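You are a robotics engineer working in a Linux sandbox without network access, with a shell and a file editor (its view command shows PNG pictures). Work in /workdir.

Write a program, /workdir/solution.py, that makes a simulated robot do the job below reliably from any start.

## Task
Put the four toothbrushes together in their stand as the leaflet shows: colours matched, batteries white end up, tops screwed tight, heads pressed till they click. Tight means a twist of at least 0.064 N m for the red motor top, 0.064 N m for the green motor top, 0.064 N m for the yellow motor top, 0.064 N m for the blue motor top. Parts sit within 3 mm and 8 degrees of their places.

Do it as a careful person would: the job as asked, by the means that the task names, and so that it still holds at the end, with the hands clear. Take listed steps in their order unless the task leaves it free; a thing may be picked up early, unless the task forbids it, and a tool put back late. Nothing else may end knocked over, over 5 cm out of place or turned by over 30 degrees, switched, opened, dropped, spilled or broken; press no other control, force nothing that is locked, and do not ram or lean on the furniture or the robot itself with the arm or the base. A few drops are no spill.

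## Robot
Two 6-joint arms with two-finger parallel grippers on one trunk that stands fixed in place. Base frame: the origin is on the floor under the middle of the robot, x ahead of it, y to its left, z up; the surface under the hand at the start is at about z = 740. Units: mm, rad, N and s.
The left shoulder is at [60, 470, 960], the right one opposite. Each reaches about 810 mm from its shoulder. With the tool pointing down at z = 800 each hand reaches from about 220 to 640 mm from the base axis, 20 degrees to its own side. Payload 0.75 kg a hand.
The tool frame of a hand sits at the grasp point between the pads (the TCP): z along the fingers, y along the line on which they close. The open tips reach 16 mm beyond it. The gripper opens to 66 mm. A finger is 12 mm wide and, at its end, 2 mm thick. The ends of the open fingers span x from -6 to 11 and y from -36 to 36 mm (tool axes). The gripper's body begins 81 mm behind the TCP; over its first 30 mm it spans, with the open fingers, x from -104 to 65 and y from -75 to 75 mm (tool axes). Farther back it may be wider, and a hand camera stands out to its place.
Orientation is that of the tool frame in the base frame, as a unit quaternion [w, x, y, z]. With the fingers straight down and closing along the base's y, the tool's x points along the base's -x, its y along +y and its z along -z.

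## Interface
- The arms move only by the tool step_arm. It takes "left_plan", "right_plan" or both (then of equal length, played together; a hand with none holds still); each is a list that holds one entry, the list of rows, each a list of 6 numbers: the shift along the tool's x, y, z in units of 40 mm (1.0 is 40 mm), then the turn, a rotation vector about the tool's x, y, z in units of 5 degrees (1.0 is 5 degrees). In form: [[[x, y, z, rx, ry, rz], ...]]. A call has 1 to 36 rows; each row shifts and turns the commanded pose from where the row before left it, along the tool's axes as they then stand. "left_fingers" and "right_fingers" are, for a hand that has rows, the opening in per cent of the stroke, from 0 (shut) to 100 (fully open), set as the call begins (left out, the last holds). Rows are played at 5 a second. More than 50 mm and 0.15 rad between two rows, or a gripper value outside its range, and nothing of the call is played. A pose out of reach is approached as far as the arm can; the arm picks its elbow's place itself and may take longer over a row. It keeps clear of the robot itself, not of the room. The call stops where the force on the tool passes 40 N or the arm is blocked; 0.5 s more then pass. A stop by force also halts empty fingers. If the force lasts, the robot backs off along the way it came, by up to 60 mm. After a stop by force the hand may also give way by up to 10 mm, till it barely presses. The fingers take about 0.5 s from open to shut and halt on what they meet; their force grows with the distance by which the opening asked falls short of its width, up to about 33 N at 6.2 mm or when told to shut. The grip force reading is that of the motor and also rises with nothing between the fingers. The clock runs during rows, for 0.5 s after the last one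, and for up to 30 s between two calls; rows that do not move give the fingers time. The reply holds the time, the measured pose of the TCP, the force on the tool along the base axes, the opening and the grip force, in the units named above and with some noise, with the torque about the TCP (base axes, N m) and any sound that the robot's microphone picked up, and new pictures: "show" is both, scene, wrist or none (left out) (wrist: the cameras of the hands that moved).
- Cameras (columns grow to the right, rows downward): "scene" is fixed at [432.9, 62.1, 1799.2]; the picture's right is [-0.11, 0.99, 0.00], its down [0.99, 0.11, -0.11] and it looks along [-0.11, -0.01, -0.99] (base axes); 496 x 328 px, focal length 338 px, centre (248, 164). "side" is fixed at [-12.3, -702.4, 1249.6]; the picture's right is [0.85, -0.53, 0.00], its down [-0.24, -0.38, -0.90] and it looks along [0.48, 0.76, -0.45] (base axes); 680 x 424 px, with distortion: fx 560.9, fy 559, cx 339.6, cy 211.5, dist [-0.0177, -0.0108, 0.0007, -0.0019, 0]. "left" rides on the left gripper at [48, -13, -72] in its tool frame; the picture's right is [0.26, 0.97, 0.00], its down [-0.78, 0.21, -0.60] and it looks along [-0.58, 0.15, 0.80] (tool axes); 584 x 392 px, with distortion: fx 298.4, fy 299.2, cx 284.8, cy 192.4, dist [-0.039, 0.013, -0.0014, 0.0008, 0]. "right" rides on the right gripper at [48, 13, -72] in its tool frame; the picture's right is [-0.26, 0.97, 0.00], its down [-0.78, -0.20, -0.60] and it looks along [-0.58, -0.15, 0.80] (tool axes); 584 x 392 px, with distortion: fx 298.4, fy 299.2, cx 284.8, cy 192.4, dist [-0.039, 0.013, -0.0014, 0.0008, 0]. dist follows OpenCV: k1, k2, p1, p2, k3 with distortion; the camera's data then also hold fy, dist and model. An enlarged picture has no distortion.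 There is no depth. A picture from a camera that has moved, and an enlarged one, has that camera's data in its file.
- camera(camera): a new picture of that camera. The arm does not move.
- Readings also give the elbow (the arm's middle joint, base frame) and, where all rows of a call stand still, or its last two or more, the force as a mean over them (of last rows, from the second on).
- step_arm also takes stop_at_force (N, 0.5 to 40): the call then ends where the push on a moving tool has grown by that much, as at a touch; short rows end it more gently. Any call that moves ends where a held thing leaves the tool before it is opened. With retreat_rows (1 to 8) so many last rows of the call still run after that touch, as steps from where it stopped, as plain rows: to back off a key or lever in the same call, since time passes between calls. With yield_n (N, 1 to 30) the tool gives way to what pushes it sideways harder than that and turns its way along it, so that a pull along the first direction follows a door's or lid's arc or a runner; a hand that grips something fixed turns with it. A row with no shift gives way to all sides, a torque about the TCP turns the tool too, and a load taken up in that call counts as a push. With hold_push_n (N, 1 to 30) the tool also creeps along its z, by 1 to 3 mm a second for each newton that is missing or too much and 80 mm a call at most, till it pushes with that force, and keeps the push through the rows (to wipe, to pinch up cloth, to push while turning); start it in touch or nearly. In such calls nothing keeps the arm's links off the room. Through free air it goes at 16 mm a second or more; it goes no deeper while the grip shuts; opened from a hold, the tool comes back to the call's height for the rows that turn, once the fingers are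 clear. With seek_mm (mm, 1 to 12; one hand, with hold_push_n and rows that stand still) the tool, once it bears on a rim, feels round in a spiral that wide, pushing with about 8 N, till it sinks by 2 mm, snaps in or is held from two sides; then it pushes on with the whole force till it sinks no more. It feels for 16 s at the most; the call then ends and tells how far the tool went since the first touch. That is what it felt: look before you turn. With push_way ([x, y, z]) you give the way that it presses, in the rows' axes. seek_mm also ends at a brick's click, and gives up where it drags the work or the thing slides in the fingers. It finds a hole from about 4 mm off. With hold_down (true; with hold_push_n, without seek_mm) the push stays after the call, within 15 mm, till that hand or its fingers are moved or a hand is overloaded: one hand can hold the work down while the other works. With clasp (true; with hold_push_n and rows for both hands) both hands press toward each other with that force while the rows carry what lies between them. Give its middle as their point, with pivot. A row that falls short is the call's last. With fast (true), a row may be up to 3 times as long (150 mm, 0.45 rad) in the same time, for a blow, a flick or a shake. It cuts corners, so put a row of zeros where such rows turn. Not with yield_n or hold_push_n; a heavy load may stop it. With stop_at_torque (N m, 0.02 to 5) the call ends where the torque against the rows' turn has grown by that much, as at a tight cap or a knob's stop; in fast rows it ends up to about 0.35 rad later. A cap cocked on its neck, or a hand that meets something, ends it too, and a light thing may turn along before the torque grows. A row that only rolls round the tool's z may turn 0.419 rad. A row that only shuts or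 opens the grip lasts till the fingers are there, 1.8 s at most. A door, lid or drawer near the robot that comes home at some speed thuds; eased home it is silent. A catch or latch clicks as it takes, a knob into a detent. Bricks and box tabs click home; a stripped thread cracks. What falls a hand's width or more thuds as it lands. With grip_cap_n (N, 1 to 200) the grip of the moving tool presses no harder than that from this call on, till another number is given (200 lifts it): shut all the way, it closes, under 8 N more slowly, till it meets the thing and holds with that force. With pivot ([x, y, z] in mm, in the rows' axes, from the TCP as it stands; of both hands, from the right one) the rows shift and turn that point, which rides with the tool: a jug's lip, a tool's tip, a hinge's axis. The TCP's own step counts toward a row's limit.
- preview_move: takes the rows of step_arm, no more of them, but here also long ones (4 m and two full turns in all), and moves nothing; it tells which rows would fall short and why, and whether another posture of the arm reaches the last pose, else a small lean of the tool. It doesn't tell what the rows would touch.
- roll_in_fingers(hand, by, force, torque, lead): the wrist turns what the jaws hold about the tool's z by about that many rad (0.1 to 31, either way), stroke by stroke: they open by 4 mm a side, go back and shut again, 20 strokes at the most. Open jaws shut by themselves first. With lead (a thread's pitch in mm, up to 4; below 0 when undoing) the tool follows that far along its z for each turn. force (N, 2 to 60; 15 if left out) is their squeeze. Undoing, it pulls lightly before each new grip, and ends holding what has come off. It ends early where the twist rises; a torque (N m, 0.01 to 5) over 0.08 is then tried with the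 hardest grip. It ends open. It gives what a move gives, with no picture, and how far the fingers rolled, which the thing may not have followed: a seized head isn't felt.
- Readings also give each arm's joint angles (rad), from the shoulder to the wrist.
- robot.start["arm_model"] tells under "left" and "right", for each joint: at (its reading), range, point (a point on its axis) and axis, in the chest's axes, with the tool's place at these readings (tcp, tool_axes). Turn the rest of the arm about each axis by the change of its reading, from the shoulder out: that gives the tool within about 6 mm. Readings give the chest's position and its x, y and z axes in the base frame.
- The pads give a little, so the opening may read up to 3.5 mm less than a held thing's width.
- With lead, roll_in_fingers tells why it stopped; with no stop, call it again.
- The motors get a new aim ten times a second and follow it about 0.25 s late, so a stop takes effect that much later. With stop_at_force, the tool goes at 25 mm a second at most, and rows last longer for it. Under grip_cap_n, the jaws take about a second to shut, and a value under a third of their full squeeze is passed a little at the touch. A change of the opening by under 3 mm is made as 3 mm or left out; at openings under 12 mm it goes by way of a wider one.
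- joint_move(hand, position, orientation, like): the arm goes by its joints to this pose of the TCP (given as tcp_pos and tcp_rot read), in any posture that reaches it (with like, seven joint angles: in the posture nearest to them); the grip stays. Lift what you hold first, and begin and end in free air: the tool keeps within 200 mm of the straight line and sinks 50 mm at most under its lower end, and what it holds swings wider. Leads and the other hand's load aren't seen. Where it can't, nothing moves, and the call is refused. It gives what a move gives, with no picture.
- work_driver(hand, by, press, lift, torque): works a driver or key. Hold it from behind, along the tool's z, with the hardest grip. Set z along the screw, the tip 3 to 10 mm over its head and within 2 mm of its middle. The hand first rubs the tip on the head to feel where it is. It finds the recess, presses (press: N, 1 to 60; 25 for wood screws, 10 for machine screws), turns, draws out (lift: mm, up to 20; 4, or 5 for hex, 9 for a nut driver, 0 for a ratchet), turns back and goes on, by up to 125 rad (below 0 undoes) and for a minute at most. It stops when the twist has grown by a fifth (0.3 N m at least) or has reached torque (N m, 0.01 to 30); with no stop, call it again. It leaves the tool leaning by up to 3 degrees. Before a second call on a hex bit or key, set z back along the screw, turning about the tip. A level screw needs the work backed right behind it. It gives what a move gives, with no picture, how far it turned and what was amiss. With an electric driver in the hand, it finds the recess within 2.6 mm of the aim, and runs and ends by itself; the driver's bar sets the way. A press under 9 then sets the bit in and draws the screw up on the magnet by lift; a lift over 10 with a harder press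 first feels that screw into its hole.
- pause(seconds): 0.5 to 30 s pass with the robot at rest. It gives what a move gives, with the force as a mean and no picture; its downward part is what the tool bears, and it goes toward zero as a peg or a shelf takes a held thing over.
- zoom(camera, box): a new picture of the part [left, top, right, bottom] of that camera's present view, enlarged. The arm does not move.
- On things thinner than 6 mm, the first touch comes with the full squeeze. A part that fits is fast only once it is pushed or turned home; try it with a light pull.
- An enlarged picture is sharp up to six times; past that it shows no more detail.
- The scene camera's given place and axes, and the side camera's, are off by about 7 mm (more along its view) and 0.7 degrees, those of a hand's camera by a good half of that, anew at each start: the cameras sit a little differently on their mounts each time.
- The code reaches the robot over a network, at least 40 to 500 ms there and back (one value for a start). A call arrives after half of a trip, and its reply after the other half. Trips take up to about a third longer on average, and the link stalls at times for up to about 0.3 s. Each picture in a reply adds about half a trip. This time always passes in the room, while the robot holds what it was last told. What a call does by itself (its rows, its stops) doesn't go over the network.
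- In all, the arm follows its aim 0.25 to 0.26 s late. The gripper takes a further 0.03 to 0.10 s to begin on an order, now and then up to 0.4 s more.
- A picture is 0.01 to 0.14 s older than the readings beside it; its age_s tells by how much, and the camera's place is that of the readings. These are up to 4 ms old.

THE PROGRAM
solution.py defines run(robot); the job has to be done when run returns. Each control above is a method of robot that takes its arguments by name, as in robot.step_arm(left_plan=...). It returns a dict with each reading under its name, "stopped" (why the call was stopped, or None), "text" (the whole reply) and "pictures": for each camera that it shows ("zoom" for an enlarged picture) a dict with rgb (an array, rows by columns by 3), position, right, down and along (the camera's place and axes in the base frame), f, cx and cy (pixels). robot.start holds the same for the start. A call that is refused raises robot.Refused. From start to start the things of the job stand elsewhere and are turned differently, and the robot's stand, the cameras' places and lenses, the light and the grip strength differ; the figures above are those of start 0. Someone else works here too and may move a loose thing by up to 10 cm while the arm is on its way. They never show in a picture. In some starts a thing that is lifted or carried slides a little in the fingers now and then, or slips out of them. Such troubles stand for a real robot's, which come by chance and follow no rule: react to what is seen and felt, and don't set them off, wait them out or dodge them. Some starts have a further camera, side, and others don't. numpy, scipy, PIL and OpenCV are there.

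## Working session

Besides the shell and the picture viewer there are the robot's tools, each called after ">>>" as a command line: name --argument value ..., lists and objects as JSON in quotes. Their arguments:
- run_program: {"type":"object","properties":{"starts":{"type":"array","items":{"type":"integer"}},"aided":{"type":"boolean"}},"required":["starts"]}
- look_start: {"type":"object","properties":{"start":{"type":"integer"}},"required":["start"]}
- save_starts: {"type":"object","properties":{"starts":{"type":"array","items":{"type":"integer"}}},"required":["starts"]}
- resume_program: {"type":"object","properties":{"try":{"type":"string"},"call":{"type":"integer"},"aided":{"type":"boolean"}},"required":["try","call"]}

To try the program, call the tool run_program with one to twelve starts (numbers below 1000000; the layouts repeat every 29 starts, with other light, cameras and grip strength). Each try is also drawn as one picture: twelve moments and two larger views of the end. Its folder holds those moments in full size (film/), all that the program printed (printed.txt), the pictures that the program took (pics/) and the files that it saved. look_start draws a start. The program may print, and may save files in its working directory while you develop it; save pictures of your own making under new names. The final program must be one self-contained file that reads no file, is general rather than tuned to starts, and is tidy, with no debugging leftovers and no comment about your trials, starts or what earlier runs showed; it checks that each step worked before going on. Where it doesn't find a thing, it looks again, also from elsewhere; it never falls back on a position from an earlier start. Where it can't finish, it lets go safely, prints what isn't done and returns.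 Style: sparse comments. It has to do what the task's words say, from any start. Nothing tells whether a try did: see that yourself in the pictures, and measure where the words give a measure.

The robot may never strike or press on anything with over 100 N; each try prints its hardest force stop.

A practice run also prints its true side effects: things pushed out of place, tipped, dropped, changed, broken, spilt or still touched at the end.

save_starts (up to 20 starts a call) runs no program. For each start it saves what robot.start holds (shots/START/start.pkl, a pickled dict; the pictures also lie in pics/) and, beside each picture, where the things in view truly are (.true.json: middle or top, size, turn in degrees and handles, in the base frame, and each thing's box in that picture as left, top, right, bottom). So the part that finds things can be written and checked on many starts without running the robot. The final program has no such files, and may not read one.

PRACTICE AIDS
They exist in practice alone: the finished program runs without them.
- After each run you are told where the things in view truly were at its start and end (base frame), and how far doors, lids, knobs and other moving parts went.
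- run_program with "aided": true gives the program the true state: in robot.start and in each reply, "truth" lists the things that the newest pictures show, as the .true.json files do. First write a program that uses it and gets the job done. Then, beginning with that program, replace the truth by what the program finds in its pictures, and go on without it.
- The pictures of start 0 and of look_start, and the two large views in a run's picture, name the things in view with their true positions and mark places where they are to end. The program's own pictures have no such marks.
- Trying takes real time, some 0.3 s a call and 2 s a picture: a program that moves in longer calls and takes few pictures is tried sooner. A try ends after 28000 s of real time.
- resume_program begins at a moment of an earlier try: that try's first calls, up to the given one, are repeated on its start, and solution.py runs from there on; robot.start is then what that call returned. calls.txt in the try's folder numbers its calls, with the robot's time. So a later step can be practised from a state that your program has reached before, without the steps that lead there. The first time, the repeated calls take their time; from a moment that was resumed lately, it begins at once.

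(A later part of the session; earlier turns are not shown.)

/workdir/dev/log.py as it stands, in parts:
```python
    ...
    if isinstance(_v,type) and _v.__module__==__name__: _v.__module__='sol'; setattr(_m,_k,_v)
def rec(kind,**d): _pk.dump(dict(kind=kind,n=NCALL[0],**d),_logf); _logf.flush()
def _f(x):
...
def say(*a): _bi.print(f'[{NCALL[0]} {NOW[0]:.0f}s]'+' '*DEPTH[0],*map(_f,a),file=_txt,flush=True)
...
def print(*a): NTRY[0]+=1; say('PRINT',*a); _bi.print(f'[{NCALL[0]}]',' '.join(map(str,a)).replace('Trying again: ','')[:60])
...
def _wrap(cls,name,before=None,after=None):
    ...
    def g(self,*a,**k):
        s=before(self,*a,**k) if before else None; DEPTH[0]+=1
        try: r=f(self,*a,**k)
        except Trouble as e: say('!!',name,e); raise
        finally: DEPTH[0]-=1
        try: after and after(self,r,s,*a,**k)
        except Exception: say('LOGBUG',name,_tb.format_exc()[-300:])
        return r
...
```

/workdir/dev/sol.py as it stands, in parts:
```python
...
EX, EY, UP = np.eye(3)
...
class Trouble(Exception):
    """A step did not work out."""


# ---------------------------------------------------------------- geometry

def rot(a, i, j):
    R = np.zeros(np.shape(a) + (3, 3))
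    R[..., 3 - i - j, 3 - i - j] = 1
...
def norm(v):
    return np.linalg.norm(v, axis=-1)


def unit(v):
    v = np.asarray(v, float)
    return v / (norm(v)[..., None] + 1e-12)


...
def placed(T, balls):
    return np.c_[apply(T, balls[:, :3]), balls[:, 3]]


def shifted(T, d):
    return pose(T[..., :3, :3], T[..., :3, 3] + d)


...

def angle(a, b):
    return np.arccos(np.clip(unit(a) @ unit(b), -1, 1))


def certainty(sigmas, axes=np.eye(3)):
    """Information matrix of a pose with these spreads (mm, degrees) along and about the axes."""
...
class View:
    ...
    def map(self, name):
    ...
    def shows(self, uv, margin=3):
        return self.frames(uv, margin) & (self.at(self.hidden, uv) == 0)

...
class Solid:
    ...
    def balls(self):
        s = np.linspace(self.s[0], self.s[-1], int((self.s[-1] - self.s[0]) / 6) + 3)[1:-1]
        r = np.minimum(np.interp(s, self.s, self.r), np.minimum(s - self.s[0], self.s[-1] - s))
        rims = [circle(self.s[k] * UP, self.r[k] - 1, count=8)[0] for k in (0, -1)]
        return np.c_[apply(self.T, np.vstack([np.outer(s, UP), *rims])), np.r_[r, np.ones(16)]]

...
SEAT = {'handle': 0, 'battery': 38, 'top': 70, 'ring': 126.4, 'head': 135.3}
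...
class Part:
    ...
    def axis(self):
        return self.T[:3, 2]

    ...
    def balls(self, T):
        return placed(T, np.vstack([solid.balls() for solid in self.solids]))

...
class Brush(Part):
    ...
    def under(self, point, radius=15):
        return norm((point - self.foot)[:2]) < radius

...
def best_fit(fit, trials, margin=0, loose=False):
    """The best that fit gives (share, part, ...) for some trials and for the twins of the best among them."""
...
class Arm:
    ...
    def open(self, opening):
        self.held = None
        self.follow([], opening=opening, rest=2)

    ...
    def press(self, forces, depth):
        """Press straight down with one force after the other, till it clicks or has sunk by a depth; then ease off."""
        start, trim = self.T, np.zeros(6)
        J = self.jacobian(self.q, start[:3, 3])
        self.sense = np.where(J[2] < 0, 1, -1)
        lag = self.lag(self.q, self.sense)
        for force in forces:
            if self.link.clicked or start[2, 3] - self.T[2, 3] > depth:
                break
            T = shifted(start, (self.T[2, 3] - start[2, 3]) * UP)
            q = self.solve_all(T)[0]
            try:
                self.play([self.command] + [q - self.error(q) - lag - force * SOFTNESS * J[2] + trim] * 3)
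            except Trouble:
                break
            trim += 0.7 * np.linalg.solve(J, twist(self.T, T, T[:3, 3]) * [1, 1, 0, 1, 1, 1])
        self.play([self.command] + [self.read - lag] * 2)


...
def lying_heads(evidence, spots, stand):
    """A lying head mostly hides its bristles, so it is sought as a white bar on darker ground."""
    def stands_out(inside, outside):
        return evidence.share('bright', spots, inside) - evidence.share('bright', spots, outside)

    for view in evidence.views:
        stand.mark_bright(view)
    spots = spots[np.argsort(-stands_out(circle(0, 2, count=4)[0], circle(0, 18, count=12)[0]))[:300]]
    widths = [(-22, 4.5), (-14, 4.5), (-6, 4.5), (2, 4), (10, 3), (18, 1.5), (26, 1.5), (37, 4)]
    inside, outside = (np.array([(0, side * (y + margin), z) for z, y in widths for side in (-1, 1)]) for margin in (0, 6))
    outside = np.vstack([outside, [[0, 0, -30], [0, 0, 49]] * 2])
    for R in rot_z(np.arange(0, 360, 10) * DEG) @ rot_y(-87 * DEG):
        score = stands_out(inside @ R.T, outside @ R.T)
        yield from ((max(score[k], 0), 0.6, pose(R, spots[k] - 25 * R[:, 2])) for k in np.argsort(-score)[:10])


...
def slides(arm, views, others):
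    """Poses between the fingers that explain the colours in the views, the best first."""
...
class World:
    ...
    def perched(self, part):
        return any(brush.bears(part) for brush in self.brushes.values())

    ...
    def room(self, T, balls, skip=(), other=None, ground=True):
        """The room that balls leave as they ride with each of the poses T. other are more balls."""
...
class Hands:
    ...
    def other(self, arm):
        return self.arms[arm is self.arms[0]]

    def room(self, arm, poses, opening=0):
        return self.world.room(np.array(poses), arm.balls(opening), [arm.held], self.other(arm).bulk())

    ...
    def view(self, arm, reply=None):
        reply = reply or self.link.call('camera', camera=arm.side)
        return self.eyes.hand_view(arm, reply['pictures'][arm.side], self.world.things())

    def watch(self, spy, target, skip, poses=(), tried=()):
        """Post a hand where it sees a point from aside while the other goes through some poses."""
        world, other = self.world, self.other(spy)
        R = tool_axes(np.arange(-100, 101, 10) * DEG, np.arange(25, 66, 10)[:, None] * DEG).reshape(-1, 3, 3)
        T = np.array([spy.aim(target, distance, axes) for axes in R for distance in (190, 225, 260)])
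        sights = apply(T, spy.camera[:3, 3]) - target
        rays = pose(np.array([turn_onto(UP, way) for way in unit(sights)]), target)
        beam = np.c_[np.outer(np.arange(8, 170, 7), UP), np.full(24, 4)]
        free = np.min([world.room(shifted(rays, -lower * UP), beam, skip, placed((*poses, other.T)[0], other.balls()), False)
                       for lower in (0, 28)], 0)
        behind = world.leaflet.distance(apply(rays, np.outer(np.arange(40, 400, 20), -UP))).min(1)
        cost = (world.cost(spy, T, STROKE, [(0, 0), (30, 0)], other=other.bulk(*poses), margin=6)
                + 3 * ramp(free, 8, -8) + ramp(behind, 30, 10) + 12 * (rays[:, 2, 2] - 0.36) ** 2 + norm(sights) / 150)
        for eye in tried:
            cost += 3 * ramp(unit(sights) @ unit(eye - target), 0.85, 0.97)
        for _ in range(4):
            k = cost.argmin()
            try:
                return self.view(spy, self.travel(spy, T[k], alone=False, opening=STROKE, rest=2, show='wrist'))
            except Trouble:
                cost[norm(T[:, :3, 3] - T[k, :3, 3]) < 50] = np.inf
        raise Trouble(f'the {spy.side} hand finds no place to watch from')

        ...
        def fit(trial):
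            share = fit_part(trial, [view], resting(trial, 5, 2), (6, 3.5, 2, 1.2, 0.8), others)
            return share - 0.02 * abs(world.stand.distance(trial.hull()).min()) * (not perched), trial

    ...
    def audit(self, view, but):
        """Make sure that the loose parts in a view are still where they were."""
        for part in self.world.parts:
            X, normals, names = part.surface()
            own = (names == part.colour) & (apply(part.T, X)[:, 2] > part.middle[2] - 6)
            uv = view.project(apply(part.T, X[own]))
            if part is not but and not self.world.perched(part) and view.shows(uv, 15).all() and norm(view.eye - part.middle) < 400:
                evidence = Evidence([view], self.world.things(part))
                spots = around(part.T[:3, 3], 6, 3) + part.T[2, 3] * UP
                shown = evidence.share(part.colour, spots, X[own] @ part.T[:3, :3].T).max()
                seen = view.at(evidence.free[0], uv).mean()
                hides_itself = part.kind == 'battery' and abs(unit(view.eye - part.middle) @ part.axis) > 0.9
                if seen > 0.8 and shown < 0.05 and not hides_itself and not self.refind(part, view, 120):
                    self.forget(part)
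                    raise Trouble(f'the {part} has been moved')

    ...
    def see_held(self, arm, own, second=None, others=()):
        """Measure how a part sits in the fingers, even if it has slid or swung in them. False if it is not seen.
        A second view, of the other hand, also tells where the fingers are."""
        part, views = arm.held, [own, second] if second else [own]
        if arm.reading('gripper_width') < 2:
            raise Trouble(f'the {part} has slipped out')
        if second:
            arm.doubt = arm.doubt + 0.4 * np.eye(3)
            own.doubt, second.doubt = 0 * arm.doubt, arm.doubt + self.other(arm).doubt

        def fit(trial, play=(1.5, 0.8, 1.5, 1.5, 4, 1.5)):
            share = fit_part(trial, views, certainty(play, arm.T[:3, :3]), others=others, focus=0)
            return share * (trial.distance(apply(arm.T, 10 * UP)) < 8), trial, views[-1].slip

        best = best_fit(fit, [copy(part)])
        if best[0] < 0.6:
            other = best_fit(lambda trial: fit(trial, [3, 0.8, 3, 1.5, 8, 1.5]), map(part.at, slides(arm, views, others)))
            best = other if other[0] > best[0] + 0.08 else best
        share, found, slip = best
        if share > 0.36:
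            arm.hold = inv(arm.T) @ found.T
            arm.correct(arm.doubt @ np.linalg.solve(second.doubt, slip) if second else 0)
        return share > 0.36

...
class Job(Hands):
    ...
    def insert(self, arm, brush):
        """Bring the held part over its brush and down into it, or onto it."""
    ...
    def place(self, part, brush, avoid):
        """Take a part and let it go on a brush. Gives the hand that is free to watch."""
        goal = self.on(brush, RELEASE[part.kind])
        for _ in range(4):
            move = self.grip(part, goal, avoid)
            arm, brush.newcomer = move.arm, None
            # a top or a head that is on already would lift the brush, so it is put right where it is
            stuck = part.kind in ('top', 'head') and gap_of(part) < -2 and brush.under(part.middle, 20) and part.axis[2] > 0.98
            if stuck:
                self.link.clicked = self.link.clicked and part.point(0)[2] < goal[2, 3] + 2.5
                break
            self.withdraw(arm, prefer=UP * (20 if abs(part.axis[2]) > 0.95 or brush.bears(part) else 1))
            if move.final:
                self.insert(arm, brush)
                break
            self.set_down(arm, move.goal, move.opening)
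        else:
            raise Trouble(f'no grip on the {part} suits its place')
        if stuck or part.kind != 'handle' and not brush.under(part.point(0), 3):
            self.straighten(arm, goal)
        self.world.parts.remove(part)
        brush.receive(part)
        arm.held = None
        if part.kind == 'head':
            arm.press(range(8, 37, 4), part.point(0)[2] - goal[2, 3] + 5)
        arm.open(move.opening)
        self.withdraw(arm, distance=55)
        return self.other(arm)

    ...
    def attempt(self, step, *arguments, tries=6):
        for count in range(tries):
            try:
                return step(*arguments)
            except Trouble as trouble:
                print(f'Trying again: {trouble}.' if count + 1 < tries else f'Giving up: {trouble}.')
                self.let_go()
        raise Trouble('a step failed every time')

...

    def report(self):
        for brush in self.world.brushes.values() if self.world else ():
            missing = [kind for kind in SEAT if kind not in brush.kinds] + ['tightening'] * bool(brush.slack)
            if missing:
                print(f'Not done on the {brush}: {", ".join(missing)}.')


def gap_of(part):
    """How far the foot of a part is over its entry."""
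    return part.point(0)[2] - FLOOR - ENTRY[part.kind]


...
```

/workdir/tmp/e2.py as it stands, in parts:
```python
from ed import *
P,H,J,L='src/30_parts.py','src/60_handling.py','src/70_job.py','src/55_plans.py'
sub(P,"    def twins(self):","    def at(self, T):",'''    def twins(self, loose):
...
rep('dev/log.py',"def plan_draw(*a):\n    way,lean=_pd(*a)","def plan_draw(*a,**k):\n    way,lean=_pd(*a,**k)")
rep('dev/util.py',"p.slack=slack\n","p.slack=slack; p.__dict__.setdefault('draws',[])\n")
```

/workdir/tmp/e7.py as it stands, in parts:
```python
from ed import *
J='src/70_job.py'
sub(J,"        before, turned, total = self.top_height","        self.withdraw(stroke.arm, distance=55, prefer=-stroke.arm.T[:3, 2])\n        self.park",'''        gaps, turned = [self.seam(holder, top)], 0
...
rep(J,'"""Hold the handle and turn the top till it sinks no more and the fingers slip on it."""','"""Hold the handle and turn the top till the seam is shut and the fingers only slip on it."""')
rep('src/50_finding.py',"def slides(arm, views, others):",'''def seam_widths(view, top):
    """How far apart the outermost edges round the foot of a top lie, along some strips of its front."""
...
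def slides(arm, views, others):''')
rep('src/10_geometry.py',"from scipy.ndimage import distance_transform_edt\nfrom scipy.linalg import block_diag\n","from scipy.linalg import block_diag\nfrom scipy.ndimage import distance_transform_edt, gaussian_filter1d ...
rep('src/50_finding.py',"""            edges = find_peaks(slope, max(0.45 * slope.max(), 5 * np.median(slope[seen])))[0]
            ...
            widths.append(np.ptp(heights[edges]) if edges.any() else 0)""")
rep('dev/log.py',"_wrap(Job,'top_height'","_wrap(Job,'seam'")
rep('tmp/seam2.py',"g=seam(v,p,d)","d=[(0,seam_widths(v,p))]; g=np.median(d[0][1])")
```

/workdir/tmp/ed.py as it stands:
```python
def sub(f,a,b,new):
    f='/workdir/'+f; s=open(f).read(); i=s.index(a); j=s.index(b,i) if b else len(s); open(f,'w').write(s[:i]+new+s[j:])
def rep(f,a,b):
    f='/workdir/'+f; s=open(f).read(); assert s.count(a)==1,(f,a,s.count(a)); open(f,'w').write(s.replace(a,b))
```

```bash
cd /workdir && python3 - <<'E'
import sys; sys.path.insert(0,'tmp')
from ed import *
rep('src/50_finding.py','''    inside, outside = (np.array([(0, side * (y + margin), z) for z, y in widths for side in (-1, 1)]) for margin in (0, 6))
''','''    inside, outside = (np.array([(0, side * (y + margin), z) for z, y in widths for side in (-1, 1)])
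                       for margin in (0, 6))
''')
rep('src/60_handling.py','''        free = np.min([world.room(shifted(rays, -lower * UP), beam, skip, placed((*poses, other.T)[0], other.balls()), False)
                       for lower in (0, 28)], 0)
''','''        hand = placed((*poses, other.T)[0], other.balls())
        free = np.min([world.room(shifted(rays, -lower * UP), beam, skip, hand, False) for lower in (0, 28)], 0)
''')
rep('src/60_handling.py','''            if part is not but and not self.world.perched(part) and view.shows(uv, 15).all() and norm(view.eye - part.middle) < 400:
''','''            in_sight = view.shows(uv, 15).all() and norm(view.eye - part.middle) < 400
            if in_sight and part is not but and not self.world.perched(part):
''')
rep('src/60_handling.py','''            other = best_fit(lambda trial: fit(trial, [3, 0.8, 3, 1.5, 8, 1.5]), map(part.at, slides(arm, views, others)))
''','''            other = best_fit(partial(fit, play=(3, 0.8, 3, 1.5, 8, 1.5)), map(part.at, slides(arm, views, others)))
''')
rep('src/70_job.py','''            stuck = part.kind in ('top', 'head') and gap_of(part) < -2 and brush.under(part.middle, 20) and part.axis[2] > 0.98
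''','''            stuck = (part.kind in ('top', 'head') and gap_of(part) < -2 and brush.under(part.middle, 20)
                     and part.axis[2] > 0.98)
''')
rep('src/10_geometry.py','''def angle(a, b):
    return np.arccos(np.clip(unit(a) @ unit(b), -1, 1))


''','')
rep('src/10_geometry.py','''    """A step did not work out."""

''','''    """A step did not work out."""


# a picture or a pose may also defeat the arithmetic
FAILURES = (Trouble, ArithmeticError, LookupError, ValueError, cv2.error)

''')
rep('src/60_handling.py','''                    break
                except Trouble:
                    self.stale = True''','''                    break
                except FAILURES:
                    self.stale = True''')
rep('src/70_job.py','''            except Trouble as trouble:
                print(f'Trying again''','''            except FAILURES as trouble:
                print(f'Trying again''')
sub('src/70_job.py','    def report(self):','\n\ndef gap_of','''    def report(self):
        if self.world is None:
            return print('Not done: all four toothbrushes.')
        for brush in self.world.brushes.values():
            missing = [kind for kind in SEAT if kind not in brush.kinds] + ['tightening'] * bool(brush.slack)
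            if missing:
                print(f'Not done on the {brush}: {", ".join(missing)}.')
''')
rep('src/70_job.py','''    except Trouble as trouble:
        print(f'Stopped''','''    except FAILURES as trouble:
        print(f'Stopped''')
rep('src/70_job.py','''        except Trouble as trouble:
            print(f'The {arm.side}''','''        except FAILURES as trouble:
            print(f'The {arm.side}''')
s=open('dev/log.py').read()
if 'def angle' not in s:
    s=s.replace("def rec(kind","def angle(a,b): return np.arccos(np.clip(unit(a)@unit(b),-1,1))\ndef rec(kind",1)
    s=s.replace("        except Trouble as e: say('!!',name,e); raise\n","        except Trouble as e: say('!!',name,e); raise\n        except FAILURES as e: say('!!BUG',name,_tb.format_exc()[-600:]); raise\n")
    open('dev/log.py','w').write(s)
s=open('dev/util.py').read()
if 'def angle' not in s: open('dev/util.py','a').write("def angle(a,b): return np.arccos(np.clip(unit(a)@unit(b),-1,1))\n")
E
python3 build.py log.py && python3 dev/names.py dev/sol.py && tail -25 src/70_job.py; grep -n "def hardship" -A6 src/70_job.py; ls tmp/resume.txt; df -h /workdir | tail -1
```

```text
unused globals []
unknown attrs ['BACK', 'CELL', 'CORNER', 'HALF', 'HIGH', 'Refused', 'SIZE', '_replace', 'arm', 'final', 'give', 'goal', 'poses', 'start', 'sweep']
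long lines 0 lines 2362
def gap_of(part):
    """How far the foot of a part is over its entry."""
    return part.point(0)[2] - FLOOR - ENTRY[part.kind]


def thinned(path, offset=0):
    """A path with as few rows as its turns allow."""
    step = 4 if np.abs(np.diff(path, axis=0))[:, :5].max() < 0.01 else 1
    return [q + offset for q in path[step:-1:step] + path[-1:]]


def run(robot):
    job = Job(robot)
    try:
        job.calibrate()
        job.assemble()
        print('All four toothbrushes are put together.')
    except FAILURES as trouble:
        print(f'Stopped: {trouble}.')
        job.report()
    for arm in job.arms if job.world else ():
        try:
            job.park(arm)
        except FAILURES as trouble:
            print(f'The {arm.side} arm stays where it is: {trouble}.')
294:    def hardship(self, kind, brush):
295-        try:
296-            return Planner(self.world, self.arms, self.choose(kind, brush)).plan(self.on(brush, RELEASE[kind])).cost
297-        except Trouble:
298-            return np.inf
299-
300-    def assemble(self):
/dev/vda        252G   22G   60G  27% /ls: cannot access 'tmp/resume.txt': No such file or directory
```

```bash
cd /workdir && python3 - <<'E'
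import sys; sys.path.insert(0,'tmp')
from ed import *
rep('src/70_job.py','''        except Trouble:
            return np.inf''','''        except FAILURES:
            return np.inf''')
E
python3 build.py log.py && python3 -c "import ast;ast.parse(open('solution.py').read())" && rm -rf tmp/src_042 && cp -r src tmp/src_042
```

```text
(no output)
```

>>> run_program --starts '[164,165,166,167,168,169,170,171,172,173,174,175]'

```text
start 164: the program ran to its end; ended at 1913 s after 898 calls; force stops 0; side effects: none; picture: runs/043_start164/film.png
truly, at the start (base frame, mm): red brush handle middle [566.0, 318.0, 780.0], turned -97.0 degrees; purple battery middle [270.0, 129.0, 747.0], turned -90.0 degrees; red name ring middle [357.0, 357.0, 754.0], turned -154.0 degrees; green brush handle middle [458.0, 250.0, 790.0], turned 65.0 degrees; purple battery middle [307.0, -19.0, 775.0], turned -70.0 degrees; green name ring middle [336.0, 396.0, 744.0], turned 171.0 degrees; yellow brush handle middle [472.0, -167.0, 790.0], turned 56.0 degrees; purple battery middle [331.0, 22.0, 775.0], turned -175.0 degrees; yellow name ring middle [325.0, -212.0, 754.0], turned 42.0 degrees; blue brush handle middle [455.0, -237.0, 790.0], turned -90.0 degrees; purple battery middle [276.0, -112.0, 747.0], turned 92.0 degrees; blue name ring middle [387.0, -218.0, 754.0], turned 103.0 degrees; red motor top middle [515.0, 353.0, 790.0], turned -90.0 degrees; white brush head middle [513.0, 233.0, 784.0], turned -90.0 degrees; green motor top middle [593.0, 366.0, 753.0], turned 117.0 degrees; white brush head middle [513.0, 293.0, 784.0], turned -90.0 degrees
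truly, at the end (base frame, mm): red brush handle middle [435.0, 152.0, 798.0], turned 98.0 degrees; purple battery middle [435.0, 152.0, 821.0], turned -84.0 degrees; red name ring middle [434.0, 152.0, 889.0], turned -66.0 degrees; green brush handle middle [434.0, 91.0, 798.0], turned -112.0 degrees; purple battery middle [434.0, 29.0, 821.0], turned -165.0 degrees; green name ring middle [434.0, 90.0, 889.0], turned -143.0 degrees; yellow brush handle middle [434.0, 29.0, 798.0], turned 32.0 degrees; purple battery middle [434.0, 91.0, 821.0], turned 105.0 degrees; yellow name ring middle [434.0, 29.0, 889.0], turned -78.0 degrees; blue brush handle middle [434.0, -32.0, 798.0], turned -180.0 degrees; purple battery middle [435.0, -32.0, 821.0], turned -83.0 degrees; blue name ring middle [434.0, -33.0, 889.0], turned -99.0 degrees; red motor top middle [435.0, 152.0, 868.0], turned 172.0 degrees; white brush head middle [432.0, 91.0, 929.0], turned -89.0 degrees; green motor top middle [434.0, 91.0, 868.0], turned 39.0 degrees; white brush head middle [433.0, 152.0, 927.0], turned -88.0 degrees
[896] All four toothbrushes are put together.

start 165: the program ran to its end; ended at 2123 s after 944 calls; force stops 0; side effects: none; picture: runs/043_start165/film.png
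truly, at the start (base frame, mm): red brush handle middle [505.0, 243.0, 790.0], turned -90.0 degrees; purple battery middle [393.0, -84.0, 775.0], turned 143.0 degrees; red name ring middle [423.0, 241.0, 754.0], turned -157.0 degrees; green brush handle middle [505.0, 303.0, 790.0], turned -90.0 degrees; purple battery middle [366.0, 91.0, 775.0], turned 47.0 degrees; green name ring middle [348.0, 140.0, 749.0], turned 63.0 degrees; yellow brush handle middle [505.0, -227.0, 790.0], turned -90.0 degrees; purple battery middle [347.0, 2.0, 765.0], turned 128.0 degrees; yellow name ring middle [380.0, -307.0, 754.0], turned -107.0 degrees; blue brush handle middle [645.0, -306.0, 780.0], turned 22.0 degrees; purple battery middle [328.0, -176.0, 747.0], turned -88.0 degrees; blue name ring middle [374.0, 51.0, 754.0], turned 130.0 degrees; red motor top middle [653.0, 310.0, 753.0], turned 44.0 degrees; white brush head middle [563.0, 183.0, 784.0], turned -90.0 degrees; green motor top middle [609.0, 250.0, 758.0], turned -24.0 degrees; white brush head middle [563.0, 243.0, 784.0], turned -90.0 degrees
truly, at the end (base frame, mm): red brush handle middle [487.0, 102.0, 798.0], turned 80.0 degrees; purple battery middle [485.0, -22.0, 821.0], turned 158.0 degrees; red name ring middle [486.0, 101.0, 889.0], turned -24.0 degrees; green brush handle middle [485.0, 40.0, 798.0], turned 34.0 degrees; purple battery middle [487.0, 101.0, 821.0], turned -49.0 degrees; green name ring middle [485.0, 39.0, 889.0], turned 146.0 degrees; yellow brush handle middle [486.0, -22.0, 798.0], turned -168.0 degrees; purple battery middle [485.0, 40.0, 821.0], turned 74.0 degrees; yellow name ring middle [486.0, -21.0, 889.0], turned 138.0 degrees; blue brush handle middle [486.0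, -84.0, 798.0], turned -68.0 degrees; purple battery middle [486.0, -84.0, 821.0], turned 30.0 degrees; blue name ring middle [485.0, -84.0, 889.0], turned 106.0 degrees; red motor top middle [487.0, 102.0, 868.0], turned -6.0 degrees; white brush head middle [483.0, 40.0, 928.0], turned -95.0 degrees; green motor top middle [485.0, 40.0, 868.0], turned 67.0 degrees; white brush head middle [485.0, 102.0, 927.0], turned -90.0 degrees
[942] All four toothbrushes are put together.

start 166: the program ran to its end; ended at 2177 s after 1001 calls; force stops 0; side effects: none; picture: runs/043_start166/film.png
truly, at the start (base frame, mm): red brush handle middle [516.0, 232.0, 790.0], turned -74.0 degrees; purple battery middle [379.0, 76.0, 775.0], turned 126.0 degrees; red name ring middle [401.0, 161.0, 754.0], turned 72.0 degrees; green brush handle middle [652.0, 339.0, 780.0], turned 124.0 degrees; purple battery middle [344.0, 108.0, 765.0], turned 50.0 degrees; green name ring middle [340.0, 287.0, 744.0], turned 105.0 degrees; yellow brush handle middle [509.0, -241.0, 790.0], turned -176.0 degrees; purple battery middle [321.0, -154.0, 747.0], turned 87.0 degrees; yellow name ring middle [341.0, -58.0, 748.0], turned -100.0 degrees; blue brush handle middle [637.0, -236.0, 780.0], turned -97.0 degrees; purple battery middle [431.0, -202.0, 775.0], turned 160.0 degrees; blue name ring middle [404.0, -298.0, 754.0], turned 100.0 degrees; red motor top middle [632.0, 281.0, 753.0], turned -41.0 degrees; white brush head middle [563.0, 183.0, 784.0], turned -90.0 degrees; green motor top middle [505.0, 183.0, 790.0], turned -90.0 degrees; white brush head middle [563.0, 243.0, 784.0], turned -90.0 degrees
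truly, at the end (base frame, mm): red brush handle middle [486.0, 104.0, 798.0], turned 65.0 degrees; purple battery middle [485.0, 41.0, 821.0], turned -61.0 degrees; red name ring middle [486.0, 104.0, 889.0], turned 127.0 degrees; green brush handle middle [485.0, 41.0, 798.0], turned -27.0 degrees; purple battery middle [486.0, 103.0, 821.0], turned -67.0 degrees; green name ring middle [485.0, 41.0, 889.0], turned 36.0 degrees; yellow brush handle middle [485.0, -20.0, 798.0], turned 178.0 degrees; purple battery middle [486.0, -20.0, 821.0], turned -178.0 degrees; yellow name ring middle [485.0, -20.0, 889.0], turned 13.0 degrees; blue brush handle middle [486.0, -82.0, 798.0], turned -175.0 degrees; purple battery middle [486.0, -82.0, 821.0], turned 168.0 degrees; blue name ring middle [486.0, -82.0, 889.0], turned -32.0 degrees; red motor top middle [486.0, 104.0, 868.0], turned 76.0 degrees; white brush head middle [484.0, 41.0, 927.0], turned -90.0 degrees; green motor top middle [485.0, 41.0, 868.0], turned -171.0 degrees; white brush head middle [484.0, 104.0, 927.0], turned -90.0 degrees
[999] All four toothbrushes are put together.

start 167: the program ran to its end; ended at 2345 s after 978 calls; force stops 0; side effects: none; picture: runs/043_start167/film.png
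truly, at the start (base frame, mm): red brush handle middle [662.0, 319.0, 780.0], turned -107.0 degrees; purple battery middle [322.0, 283.0, 747.0], turned -90.0 degrees; red name ring middle [367.0, 83.0, 754.0], turned -16.0 degrees; green brush handle middle [615.0, 350.0, 780.0], turned 79.0 degrees; purple battery middle [346.0, 170.0, 765.0], turned -138.0 degrees; green name ring middle [341.0, 230.0, 744.0], turned -118.0 degrees; yellow brush handle middle [505.0, -227.0, 790.0], turned -90.0 degrees; purple battery middle [342.0, -66.0, 765.0], turned 99.0 degrees; yellow name ring middle [399.0, -107.0, 754.0], turned -103.0 degrees; blue brush handle middle [610.0, -280.0, 780.0], turned -165.0 degrees; purple battery middle [457.0, -300.0, 775.0], turned -32.0 degrees; blue name ring middle [370.0, -247.0, 754.0], turned 166.0 degrees; red motor top middle [625.0, 299.0, 753.0], turned 43.0 degrees; white brush head middle [563.0, 183.0, 784.0], turned -90.0 degrees; green motor top middle [499.0, 278.0, 763.0], turned -103.0 degrees; white brush head middle [563.0, 243.0, 784.0], turned -90.0 degrees
truly, at the end (base frame, mm): red brush handle middle [486.0, 103.0, 798.0], turned 118.0 degrees; purple battery middle [486.0, 103.0, 821.0], turned -10.0 degrees; red name ring middle [486.0, 102.0, 889.0], turned 61.0 degrees; green brush handle middle [485.0, 41.0, 798.0], turned -50.0 degrees; purple battery middle [486.0, 40.0, 821.0], turned -113.0 degrees; green name ring middle [486.0, 40.0, 889.0], turned 175.0 degrees; yellow brush handle middle [485.0, -21.0, 798.0], turned -124.0 degrees; purple battery middle [486.0, -21.0, 821.0], turned -86.0 degrees; yellow name ring middle [485.0, -22.0, 889.0], turned -21.0 degrees; blue brush handle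 middle [485.0, -83.0, 798.0], turned 64.0 degrees; purple battery middle [485.0, -83.0, 821.0], turned 53.0 degrees; blue name ring middle [485.0, -84.0, 889.0], turned 30.0 degrees; red motor top middle [486.0, 103.0, 868.0], turned -129.0 degrees; white brush head middle [484.0, 41.0, 928.0], turned -90.0 degrees; green motor top middle [485.0, 41.0, 868.0], turned 53.0 degrees; white brush head middle [484.0, 103.0, 927.0], turned -90.0 degrees
[976] All four toothbrushes are put together.

start 168: the program ran to its end; ended at 2240 s after 992 calls; force stops 0; side effects: none; picture: runs/043_start168/film.png
truly, at the start (base frame, mm): red brush handle middle [505.0, 243.0, 790.0], turned -90.0 degrees; purple battery middle [437.0, 346.0, 765.0], turned -146.0 degrees; red name ring middle [360.0, -13.0, 754.0], turned -78.0 degrees; green brush handle middle [621.0, 332.0, 780.0], turned -93.0 degrees; purple battery middle [366.0, 326.0, 775.0], turned 114.0 degrees; green name ring middle [412.0, 281.0, 754.0], turned 3.0 degrees; yellow brush handle middle [505.0, -227.0, 790.0], turned -90.0 degrees; purple battery middle [495.0, -285.0, 775.0], turned -27.0 degrees; yellow name ring middle [334.0, -312.0, 744.0], turned -44.0 degrees; blue brush handle middle [628.0, -266.0, 780.0], turned 105.0 degrees; purple battery middle [372.0, 93.0, 775.0], turned -57.0 degrees; blue name ring middle [460.0, -282.0, 754.0], turned -16.0 degrees; red motor top middle [545.0, 348.0, 753.0], turned 87.0 degrees; white brush head middle [563.0, 183.0, 784.0], turned -90.0 degrees; green motor top middle [505.0, 183.0, 790.0], turned -90.0 degrees; white brush head middle [563.0, 243.0, 784.0], turned -90.0 degrees
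truly, at the end (base frame, mm): red brush handle middle [486.0, 103.0, 798.0], turned 132.0 degrees; purple battery middle [486.0, 102.0, 821.0], turned -85.0 degrees; red name ring middle [486.0, 102.0, 889.0], turned -56.0 degrees; green brush handle middle [485.0, 41.0, 798.0], turned 132.0 degrees; purple battery middle [485.0, 40.0, 821.0], turned 95.0 degrees; green name ring middle [485.0, 41.0, 889.0], turned 98.0 degrees; yellow brush handle middle [486.0, -21.0, 798.0], turned 170.0 degrees; purple battery middle [486.0, -83.0, 821.0], turned -39.0 degrees; yellow name ring middle [485.0, -20.0, 889.0], turned 129.0 degrees; blue brush handle middle [486.0, -83.0, 798.0], turned 27.0 degrees; purple battery middle [486.0, -21.0, 821.0], turned 142.0 degrees; blue name ring middle [486.0, -82.0, 889.0], turned -137.0 degrees; red motor top middle [486.0, 103.0, 868.0], turned 114.0 degrees; white brush head middle [484.0, 41.0, 927.0], turned -91.0 degrees; green motor top middle [485.0, 41.0, 868.0], turned 141.0 degrees; white brush head middle [484.0, 103.0, 927.0], turned -90.0 degrees
[649] the straight way is out of reach.
[990] All four toothbrushes are put together.

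start 169: the program ran to its end; ended at 1927 s after 938 calls; force stops 0; side effects: none; picture: runs/043_start169/film.png
truly, at the start (base frame, mm): red brush handle middle [505.0, 243.0, 790.0], turned -90.0 degrees; purple battery middle [358.0, -111.0, 775.0], turned 28.0 degrees; red name ring middle [470.0, 318.0, 754.0], turned -102.0 degrees; green brush handle middle [610.0, 263.0, 780.0], turned 121.0 degrees; purple battery middle [389.0, 303.0, 775.0], turned -108.0 degrees; green name ring middle [436.0, 322.0, 754.0], turned 13.0 degrees; yellow brush handle middle [560.0, -261.0, 790.0], turned -83.0 degrees; purple battery middle [358.0, 61.0, 775.0], turned 9.0 degrees; yellow name ring middle [361.0, -297.0, 754.0], turned 9.0 degrees; blue brush handle middle [505.0, -287.0, 790.0], turned -90.0 degrees; purple battery middle [457.0, -297.0, 775.0], turned -105.0 degrees; blue name ring middle [377.0, -191.0, 754.0], turned 90.0 degrees; red motor top middle [608.0, 359.0, 753.0], turned 68.0 degrees; white brush head middle [563.0, 183.0, 784.0], turned -90.0 degrees; green motor top middle [520.0, 298.0, 763.0], turned 129.0 degrees; white brush head middle [563.0, 243.0, 784.0], turned -90.0 degrees
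truly, at the end (base frame, mm): red brush handle middle [485.0, 104.0, 798.0], turned 139.0 degrees; purple battery middle [484.0, -20.0, 821.0], turned -154.0 degrees; red name ring middle [485.0, 103.0, 889.0], turned 92.0 degrees; green brush handle middle [484.0, 42.0, 798.0], turned -94.0 degrees; purple battery middle [485.0, 104.0, 821.0], turned -104.0 degrees; green name ring middle [484.0, 41.0, 889.0], turned 116.0 degrees; yellow brush handle middle [484.0, -20.0, 798.0], turned -175.0 degrees; purple battery middle [484.0, 41.0, 821.0], turned -46.0 degrees; yellow name ring middle [484.0, -20.0, 889.0], turned -99.0 degrees; blue brush handle middle [484.0, -82.0, 798.0], turned 155.0 degrees; purple battery middle [484.0, -82.0, 821.0], turned -49.0 degrees; blue name ring middle [485.0, -83.0, 889.0], turned -174.0 degrees; red motor top middle [485.0, 104.0, 868.0], turned 154.0 degrees; white brush head middle [483.0, 42.0, 927.0], turned -90.0 degrees; green motor top middle [484.0, 42.0, 868.0], turned 61.0 degrees; white brush head middle [484.0, 104.0, 927.0], turned -90.0 degrees
[716] the blue ring has slid too far in the fingers.
[936] All four toothbrushes are put together.

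start 170: the program ran to its end; ended at 2142 s after 1038 calls; force stops 0; side effects: none; picture: runs/043_start170/film.png
truly, at the start (base frame, mm): red brush handle middle [505.0, 243.0, 790.0], turned -90.0 degrees; purple battery middle [373.0, -14.0, 775.0], turned 134.0 degrees; red name ring middle [404.0, 117.0, 754.0], turned -65.0 degrees; green brush handle middle [505.0, 303.0, 790.0], turned -90.0 degrees; purple battery middle [345.0, 151.0, 765.0], turned -39.0 degrees; green name ring middle [447.0, 316.0, 754.0], turned -131.0 degrees; yellow brush handle middle [505.0, -227.0, 790.0], turned -90.0 degrees; purple battery middle [327.0, -188.0, 747.0], turned 90.0 degrees; yellow name ring middle [369.0, -331.0, 748.0], turned 7.0 degrees; blue brush handle middle [641.0, -329.0, 753.0], turned -95.0 degrees; purple battery middle [327.0, -274.0, 747.0], turned 90.0 degrees; blue name ring middle [398.0, -78.0, 754.0], turned 32.0 degrees; red motor top middle [635.0, 270.0, 753.0], turned -85.0 degrees; white brush head middle [563.0, 183.0, 784.0], turned -90.0 degrees; green motor top middle [505.0, 183.0, 790.0], turned -90.0 degrees; white brush head middle [563.0, 243.0, 784.0], turned -90.0 degrees
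truly, at the end (base frame, mm): red brush handle middle [485.0, 104.0, 798.0], turned 178.0 degrees; purple battery middle [484.0, 41.0, 821.0], turned -38.0 degrees; red name ring middle [485.0, 104.0, 889.0], turned -82.0 degrees; green brush handle middle [485.0, 41.0, 798.0], turned -19.0 degrees; green name ring middle [485.0, 42.0, 889.0], turned -16.0 degrees; yellow brush handle middle [485.0, -20.0, 798.0], turned -49.0 degrees; purple battery middle [485.0, -20.0, 821.0], turned -13.0 degrees; yellow name ring middle [485.0, -21.0, 889.0], turned -61.0 degrees; blue brush handle middle [485.0, -82.0, 798.0], turned 87.0 degrees; purple battery middle [485.0, -82.0, 821.0], turned 110.0 degrees; blue name ring middle [485.0, -82.0, 889.0], turned -30.0 degrees; red motor top middle [485.0, 104.0, 868.0], turned 47.0 degrees; white brush head middle [483.0, 41.0, 928.0], turned -91.0 degrees; green motor top middle [485.0, 41.0, 868.0], turned 151.0 degrees; white brush head middle [483.0, 104.0, 928.0], turned -89.0 degrees; yellow motor top middle [485.0, -20.0, 868.0], turned 120.0 degrees
[783] the blue ring has slid too far in the fingers.
[822] the blue ring has slid too far in the fingers.
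[1036] All four toothbrushes are put together.

start 171: the program ran to its end; ended at 2088 s after 952 calls; force stops 0; side effects: none; picture: runs/043_start171/film.png
truly, at the start (base frame, mm): red brush handle middle [543.0, 323.0, 790.0], turned -1.0 degrees; purple battery middle [372.0, -112.0, 775.0], turned 150.0 degrees; red name ring middle [388.0, 161.0, 754.0], turned -41.0 degrees; green brush handle middle [509.0, 228.0, 790.0], turned -10.0 degrees; purple battery middle [461.0, 326.0, 775.0], turned -45.0 degrees; green name ring middle [418.0, 199.0, 754.0], turned -33.0 degrees; yellow brush handle middle [505.0, -227.0, 790.0], turned -90.0 degrees; purple battery middle [360.0, -159.0, 775.0], turned 169.0 degrees; yellow name ring middle [359.0, -284.0, 754.0], turned -87.0 degrees; blue brush handle middle [541.0, -295.0, 790.0], turned 92.0 degrees; purple battery middle [327.0, -89.0, 747.0], turned -88.0 degrees; blue name ring middle [369.0, 45.0, 754.0], turned -179.0 degrees; red motor top middle [645.0, 319.0, 753.0], turned 44.0 degrees; white brush head middle [563.0, 183.0, 784.0], turned -90.0 degrees; green motor top middle [505.0, 183.0, 790.0], turned -90.0 degrees; white brush head middle [563.0, 243.0, 784.0], turned -90.0 degrees
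truly, at the end (base frame, mm): red brush handle middle [486.0, 102.0, 798.0], turned 158.0 degrees; purple battery middle [485.0, -21.0, 821.0], turned -72.0 degrees; red name ring middle [486.0, 103.0, 889.0], turned 28.0 degrees; green brush handle middle [485.0, 40.0, 798.0], turned -101.0 degrees; purple battery middle [486.0, 103.0, 821.0], turned -53.0 degrees; green name ring middle [485.0, 41.0, 889.0], turned -121.0 degrees; yellow brush handle middle [485.0, -21.0, 798.0], turned 169.0 degrees; purple battery middle [486.0, -85.0, 821.0], turned -26.0 degrees; yellow name ring middle [485.0, -20.0, 889.0], turned 152.0 degrees; blue brush handle middle [486.0, -84.0, 798.0], turned -11.0 degrees; purple battery middle [485.0, 40.0, 821.0], turned 83.0 degrees; blue name ring middle [486.0, -84.0, 889.0], turned 166.0 degrees; red motor top middle [486.0, 102.0, 868.0], turned -119.0 degrees; white brush head middle [484.0, 40.0, 927.0], turned -85.0 degrees; green motor top middle [485.0, 40.0, 868.0], turned -128.0 degrees; white brush head middle [484.0, 102.0, 928.0], turned -90.0 degrees
[950] All four toothbrushes are put together.

start 172: the program ran to its end; ended at 1801 s after 855 calls; force stops 0; side effects: none; picture: runs/043_start172/film.png
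truly, at the start (base frame, mm): red brush handle middle [472.0, 296.0, 790.0], turned 109.0 degrees; purple battery middle [349.0, 107.0, 775.0], turned 148.0 degrees; red name ring middle [356.0, 389.0, 749.0], turned -94.0 degrees; green brush handle middle [585.0, 320.0, 780.0], turned 92.0 degrees; purple battery middle [394.0, 335.0, 775.0], turned 107.0 degrees; green name ring middle [308.0, 378.0, 754.0], turned 151.0 degrees; yellow brush handle middle [455.0, -177.0, 790.0], turned -90.0 degrees; purple battery middle [363.0, -216.0, 775.0], turned -133.0 degrees; yellow name ring middle [329.0, -229.0, 754.0], turned -98.0 degrees; blue brush handle middle [461.0, -258.0, 790.0], turned 108.0 degrees; purple battery middle [324.0, -111.0, 775.0], turned -117.0 degrees; blue name ring middle [375.0, -261.0, 754.0], turned 58.0 degrees; red motor top middle [601.0, 384.0, 753.0], turned 123.0 degrees; white brush head middle [513.0, 233.0, 784.0], turned -90.0 degrees; green motor top middle [465.0, 248.0, 763.0], turned 123.0 degrees; white brush head middle [513.0, 293.0, 784.0], turned -90.0 degrees
truly, at the end (base frame, mm): red brush handle middle [436.0, 151.0, 798.0], turned -49.0 degrees; purple battery middle [434.0, 89.0, 821.0], turned 22.0 degrees; red name ring middle [435.0, 151.0, 889.0], turned 137.0 degrees; green brush handle middle [434.0, 90.0, 798.0], turned -121.0 degrees; purple battery middle [436.0, 151.0, 821.0], turned -35.0 degrees; green name ring middle [434.0, 90.0, 889.0], turned -63.0 degrees; yellow brush handle middle [435.0, 27.0, 798.0], turned 133.0 degrees; purple battery middle [434.0, -35.0, 821.0], turned -116.0 degrees; yellow name ring middle [435.0, 26.0, 889.0], turned 32.0 degrees; blue brush handle middle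 [434.0, -35.0, 798.0], turned 123.0 degrees; blue name ring middle [434.0, -34.0, 889.0], turned -49.0 degrees; red motor top middle [436.0, 151.0, 868.0], turned -47.0 degrees; white brush head middle [433.0, 90.0, 927.0], turned -91.0 degrees; green motor top middle [434.0, 90.0, 868.0], turned 75.0 degrees; white brush head middle [434.0, 151.0, 927.0], turned -89.0 degrees; yellow motor top middle [435.0, 27.0, 868.0], turned -79.0 degrees
[422] stopped in row 4 (left hand): the held thing left the tool; 
[853] All four toothbrushes are put together.

start 173: the program ran to its end; ended at 2403 s after 1039 calls; force stops 0; side effects: none; picture: runs/043_start173/film.png
truly, at the start (base frame, mm): red brush handle middle [520.0, 243.0, 790.0], turned -63.0 degrees; purple battery middle [326.0, 310.0, 747.0], turned 90.0 degrees; red name ring middle [448.0, 218.0, 754.0], turned 118.0 degrees; green brush handle middle [655.0, 291.0, 780.0], turned 179.0 degrees; purple battery middle [388.0, 10.0, 775.0], turned -7.0 degrees; green name ring middle [401.0, 90.0, 754.0], turned 134.0 degrees; yellow brush handle middle [505.0, -227.0, 790.0], turned -90.0 degrees; purple battery middle [393.0, 53.0, 775.0], turned -61.0 degrees; yellow name ring middle [392.0, -30.0, 754.0], turned 63.0 degrees; blue brush handle middle [614.0, -294.0, 780.0], turned 49.0 degrees; purple battery middle [374.0, -240.0, 775.0], turned 80.0 degrees; blue name ring middle [393.0, -296.0, 754.0], turned 104.0 degrees; red motor top middle [531.0, 321.0, 763.0], turned -19.0 degrees; white brush head middle [563.0, 183.0, 784.0], turned -90.0 degrees; green motor top middle [505.0, 183.0, 790.0], turned -90.0 degrees; white brush head middle [563.0, 243.0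, 784.0], turned -90.0 degrees
truly, at the end (base frame, mm): red brush handle middle [486.0, 105.0, 798.0], turned 137.0 degrees; purple battery middle [486.0, 105.0, 821.0], turned 88.0 degrees; red name ring middle [486.0, 104.0, 889.0], turned 10.0 degrees; green brush handle middle [487.0, 43.0, 798.0], turned 11.0 degrees; purple battery middle [487.0, -19.0, 821.0], turned -111.0 degrees; green name ring middle [486.0, 42.0, 889.0], turned 51.0 degrees; yellow brush handle middle [486.0, -19.0, 798.0], turned 169.0 degrees; purple battery middle [487.0, 42.0, 821.0], turned -163.0 degrees; yellow name ring middle [487.0, -19.0, 889.0], turned 127.0 degrees; blue brush handle middle [487.0, -81.0, 798.0], turned -56.0 degrees; purple battery middle [487.0, -81.0, 821.0], turned 98.0 degrees; blue name ring middle [487.0, -81.0, 889.0], turned -33.0 degrees; red motor top middle [486.0, 105.0, 868.0], turned -73.0 degrees; white brush head middle [486.0, 43.0, 927.0], turned -90.0 degrees; green motor top middle [487.0, 43.0, 868.0], turned 123.0 degrees; white brush head middle [485.0, 105.0, 927.0], turned -89.0 degrees
[171] stopped in row 4 (left hand): the held thing left the tool; 
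[786] the blue ring has slid too far in the fingers.
[1037] All four toothbrushes are put together.

start 174: the program ran to its end; ended at 1830 s after 843 calls; force stops 0; side effects: none; picture: runs/043_start174/film.png
truly, at the start (base frame, mm): red brush handle middle [608.0, 299.0, 780.0], turned 82.0 degrees; purple battery middle [399.0, 305.0, 775.0], turned 27.0 degrees; red name ring middle [344.0, 148.0, 754.0], turned -23.0 degrees; green brush handle middle [510.0, 325.0, 790.0], turned -52.0 degrees; purple battery middle [350.0, 21.0, 775.0], turned 140.0 degrees; green name ring middle [347.0, 319.0, 754.0], turned 96.0 degrees; yellow brush handle middle [451.0, -252.0, 790.0], turned 2.0 degrees; purple battery middle [407.0, -212.0, 775.0], turned 81.0 degrees; yellow name ring middle [308.0, -177.0, 754.0], turned 86.0 degrees; blue brush handle middle [589.0, -293.0, 780.0], turned -51.0 degrees; purple battery middle [315.0, 66.0, 775.0], turned -60.0 degrees; blue name ring middle [345.0, -204.0, 754.0], turned 136.0 degrees; red motor top middle [540.0, 277.0, 763.0], turned -84.0 degrees; white brush head middle [513.0, 183.0, 784.0], turned -90.0 degrees; green motor top middle [624.0, 259.0, 753.0], turned 42.0 degrees; white brush head middle [513.0, 243.0, 784.0], turned -90.0 degrees
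truly, at the end (base frame, mm): red brush handle middle [434.0, 102.0, 798.0], turned -34.0 degrees; purple battery middle [434.0, 103.0, 821.0], turned -110.0 degrees; red name ring middle [434.0, 102.0, 889.0], turned -67.0 degrees; green brush handle middle [434.0, 41.0, 798.0], turned 38.0 degrees; purple battery middle [435.0, -21.0, 821.0], turned 18.0 degrees; green name ring middle [435.0, 41.0, 889.0], turned -73.0 degrees; yellow brush handle middle [435.0, -21.0, 798.0], turned -160.0 degrees; purple battery middle [434.0, -83.0, 821.0], turned 86.0 degrees; yellow name ring middle [435.0, -21.0, 889.0], turned -50.0 degrees; blue brush handle middle [434.0, -83.0, 798.0], turned -150.0 degrees; purple battery middle [434.0, 42.0, 821.0], turned 11.0 degrees; blue name ring middle [434.0, -83.0, 889.0], turned 4.0 degrees; red motor top middle [434.0, 102.0, 868.0], turned 0.0 degrees; white brush head middle [433.0, 41.0, 928.0], turned -90.0 degrees; green motor top middle [434.0, 41.0, 868.0], turned 130.0 degrees; white brush head middle [432.0, 102.0, 927.0], turned -86.0 degrees
[841] All four toothbrushes are put together.

start 175: the program ran to its end; ended at 2274 s after 934 calls; force stops 0; side effects: none; picture: runs/043_start175/film.png
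truly, at the start (base frame, mm): red brush handle middle [498.0, 380.0, 753.0], turned 4.0 degrees; purple battery middle [324.0, 37.0, 747.0], turned 89.0 degrees; red name ring middle [492.0, 204.0, 754.0], turned 157.0 degrees; green brush handle middle [576.0, 293.0, 790.0], turned -52.0 degrees; purple battery middle [346.0, 168.0, 765.0], turned 32.0 degrees; green name ring middle [462.0, 297.0, 754.0], turned 63.0 degrees; yellow brush handle middle [632.0, -300.0, 780.0], turned -44.0 degrees; purple battery middle [389.0, -25.0, 775.0], turned -143.0 degrees; yellow name ring middle [346.0, -60.0, 744.0], turned -91.0 degrees; blue brush handle middle [526.0, -302.0, 790.0], turned 180.0 degrees; purple battery middle [326.0, -202.0, 747.0], turned 92.0 degrees; blue name ring middle [466.0, -201.0, 754.0], turned -90.0 degrees; red motor top middle [636.0, 314.0, 753.0], turned 135.0 degrees; white brush head middle [563.0, 183.0, 784.0], turned -90.0 degrees; green motor top middle [640.0, 258.0, 753.0], turned -59.0 degrees; white brush head middle [563.0, 243.0, 784.0], turned -90.0 degrees
truly, at the end (base frame, mm): red brush handle middle [486.0, 100.0, 798.0], turned -113.0 degrees; red name ring middle [486.0, 101.0, 889.0], turned -179.0 degrees; green brush handle middle [486.0, 38.0, 798.0], turned 162.0 degrees; purple battery middle [486.0, 101.0, 821.0], turned 37.0 degrees; green name ring middle [485.0, 37.0, 889.0], turned 149.0 degrees; yellow brush handle middle [486.0, -23.0, 798.0], turned 142.0 degrees; yellow name ring middle [486.0, -22.0, 889.0], turned -40.0 degrees; blue brush handle middle [487.0, -85.0, 798.0], turned 98.0 degrees; purple battery middle [487.0, -86.0, 821.0], turned -130.0 degrees; blue name ring middle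 [487.0, -86.0, 889.0], turned 25.0 degrees; red motor top middle [486.0, 100.0, 868.0], turned 45.0 degrees; white brush head middle [484.0, 38.0, 928.0], turned -90.0 degrees; green motor top middle [486.0, 38.0, 868.0], turned 20.0 degrees; white brush head middle [484.0, 100.0, 929.0], turned -90.0 degrees; yellow motor top middle [486.0, -23.0, 868.0], turned -7.0 degrees; white brush head middle [484.0, -23.0, 927.0], turned -87.0 degrees
[854] the head is not in its place.
[932] All four toothbrushes are put together.
```

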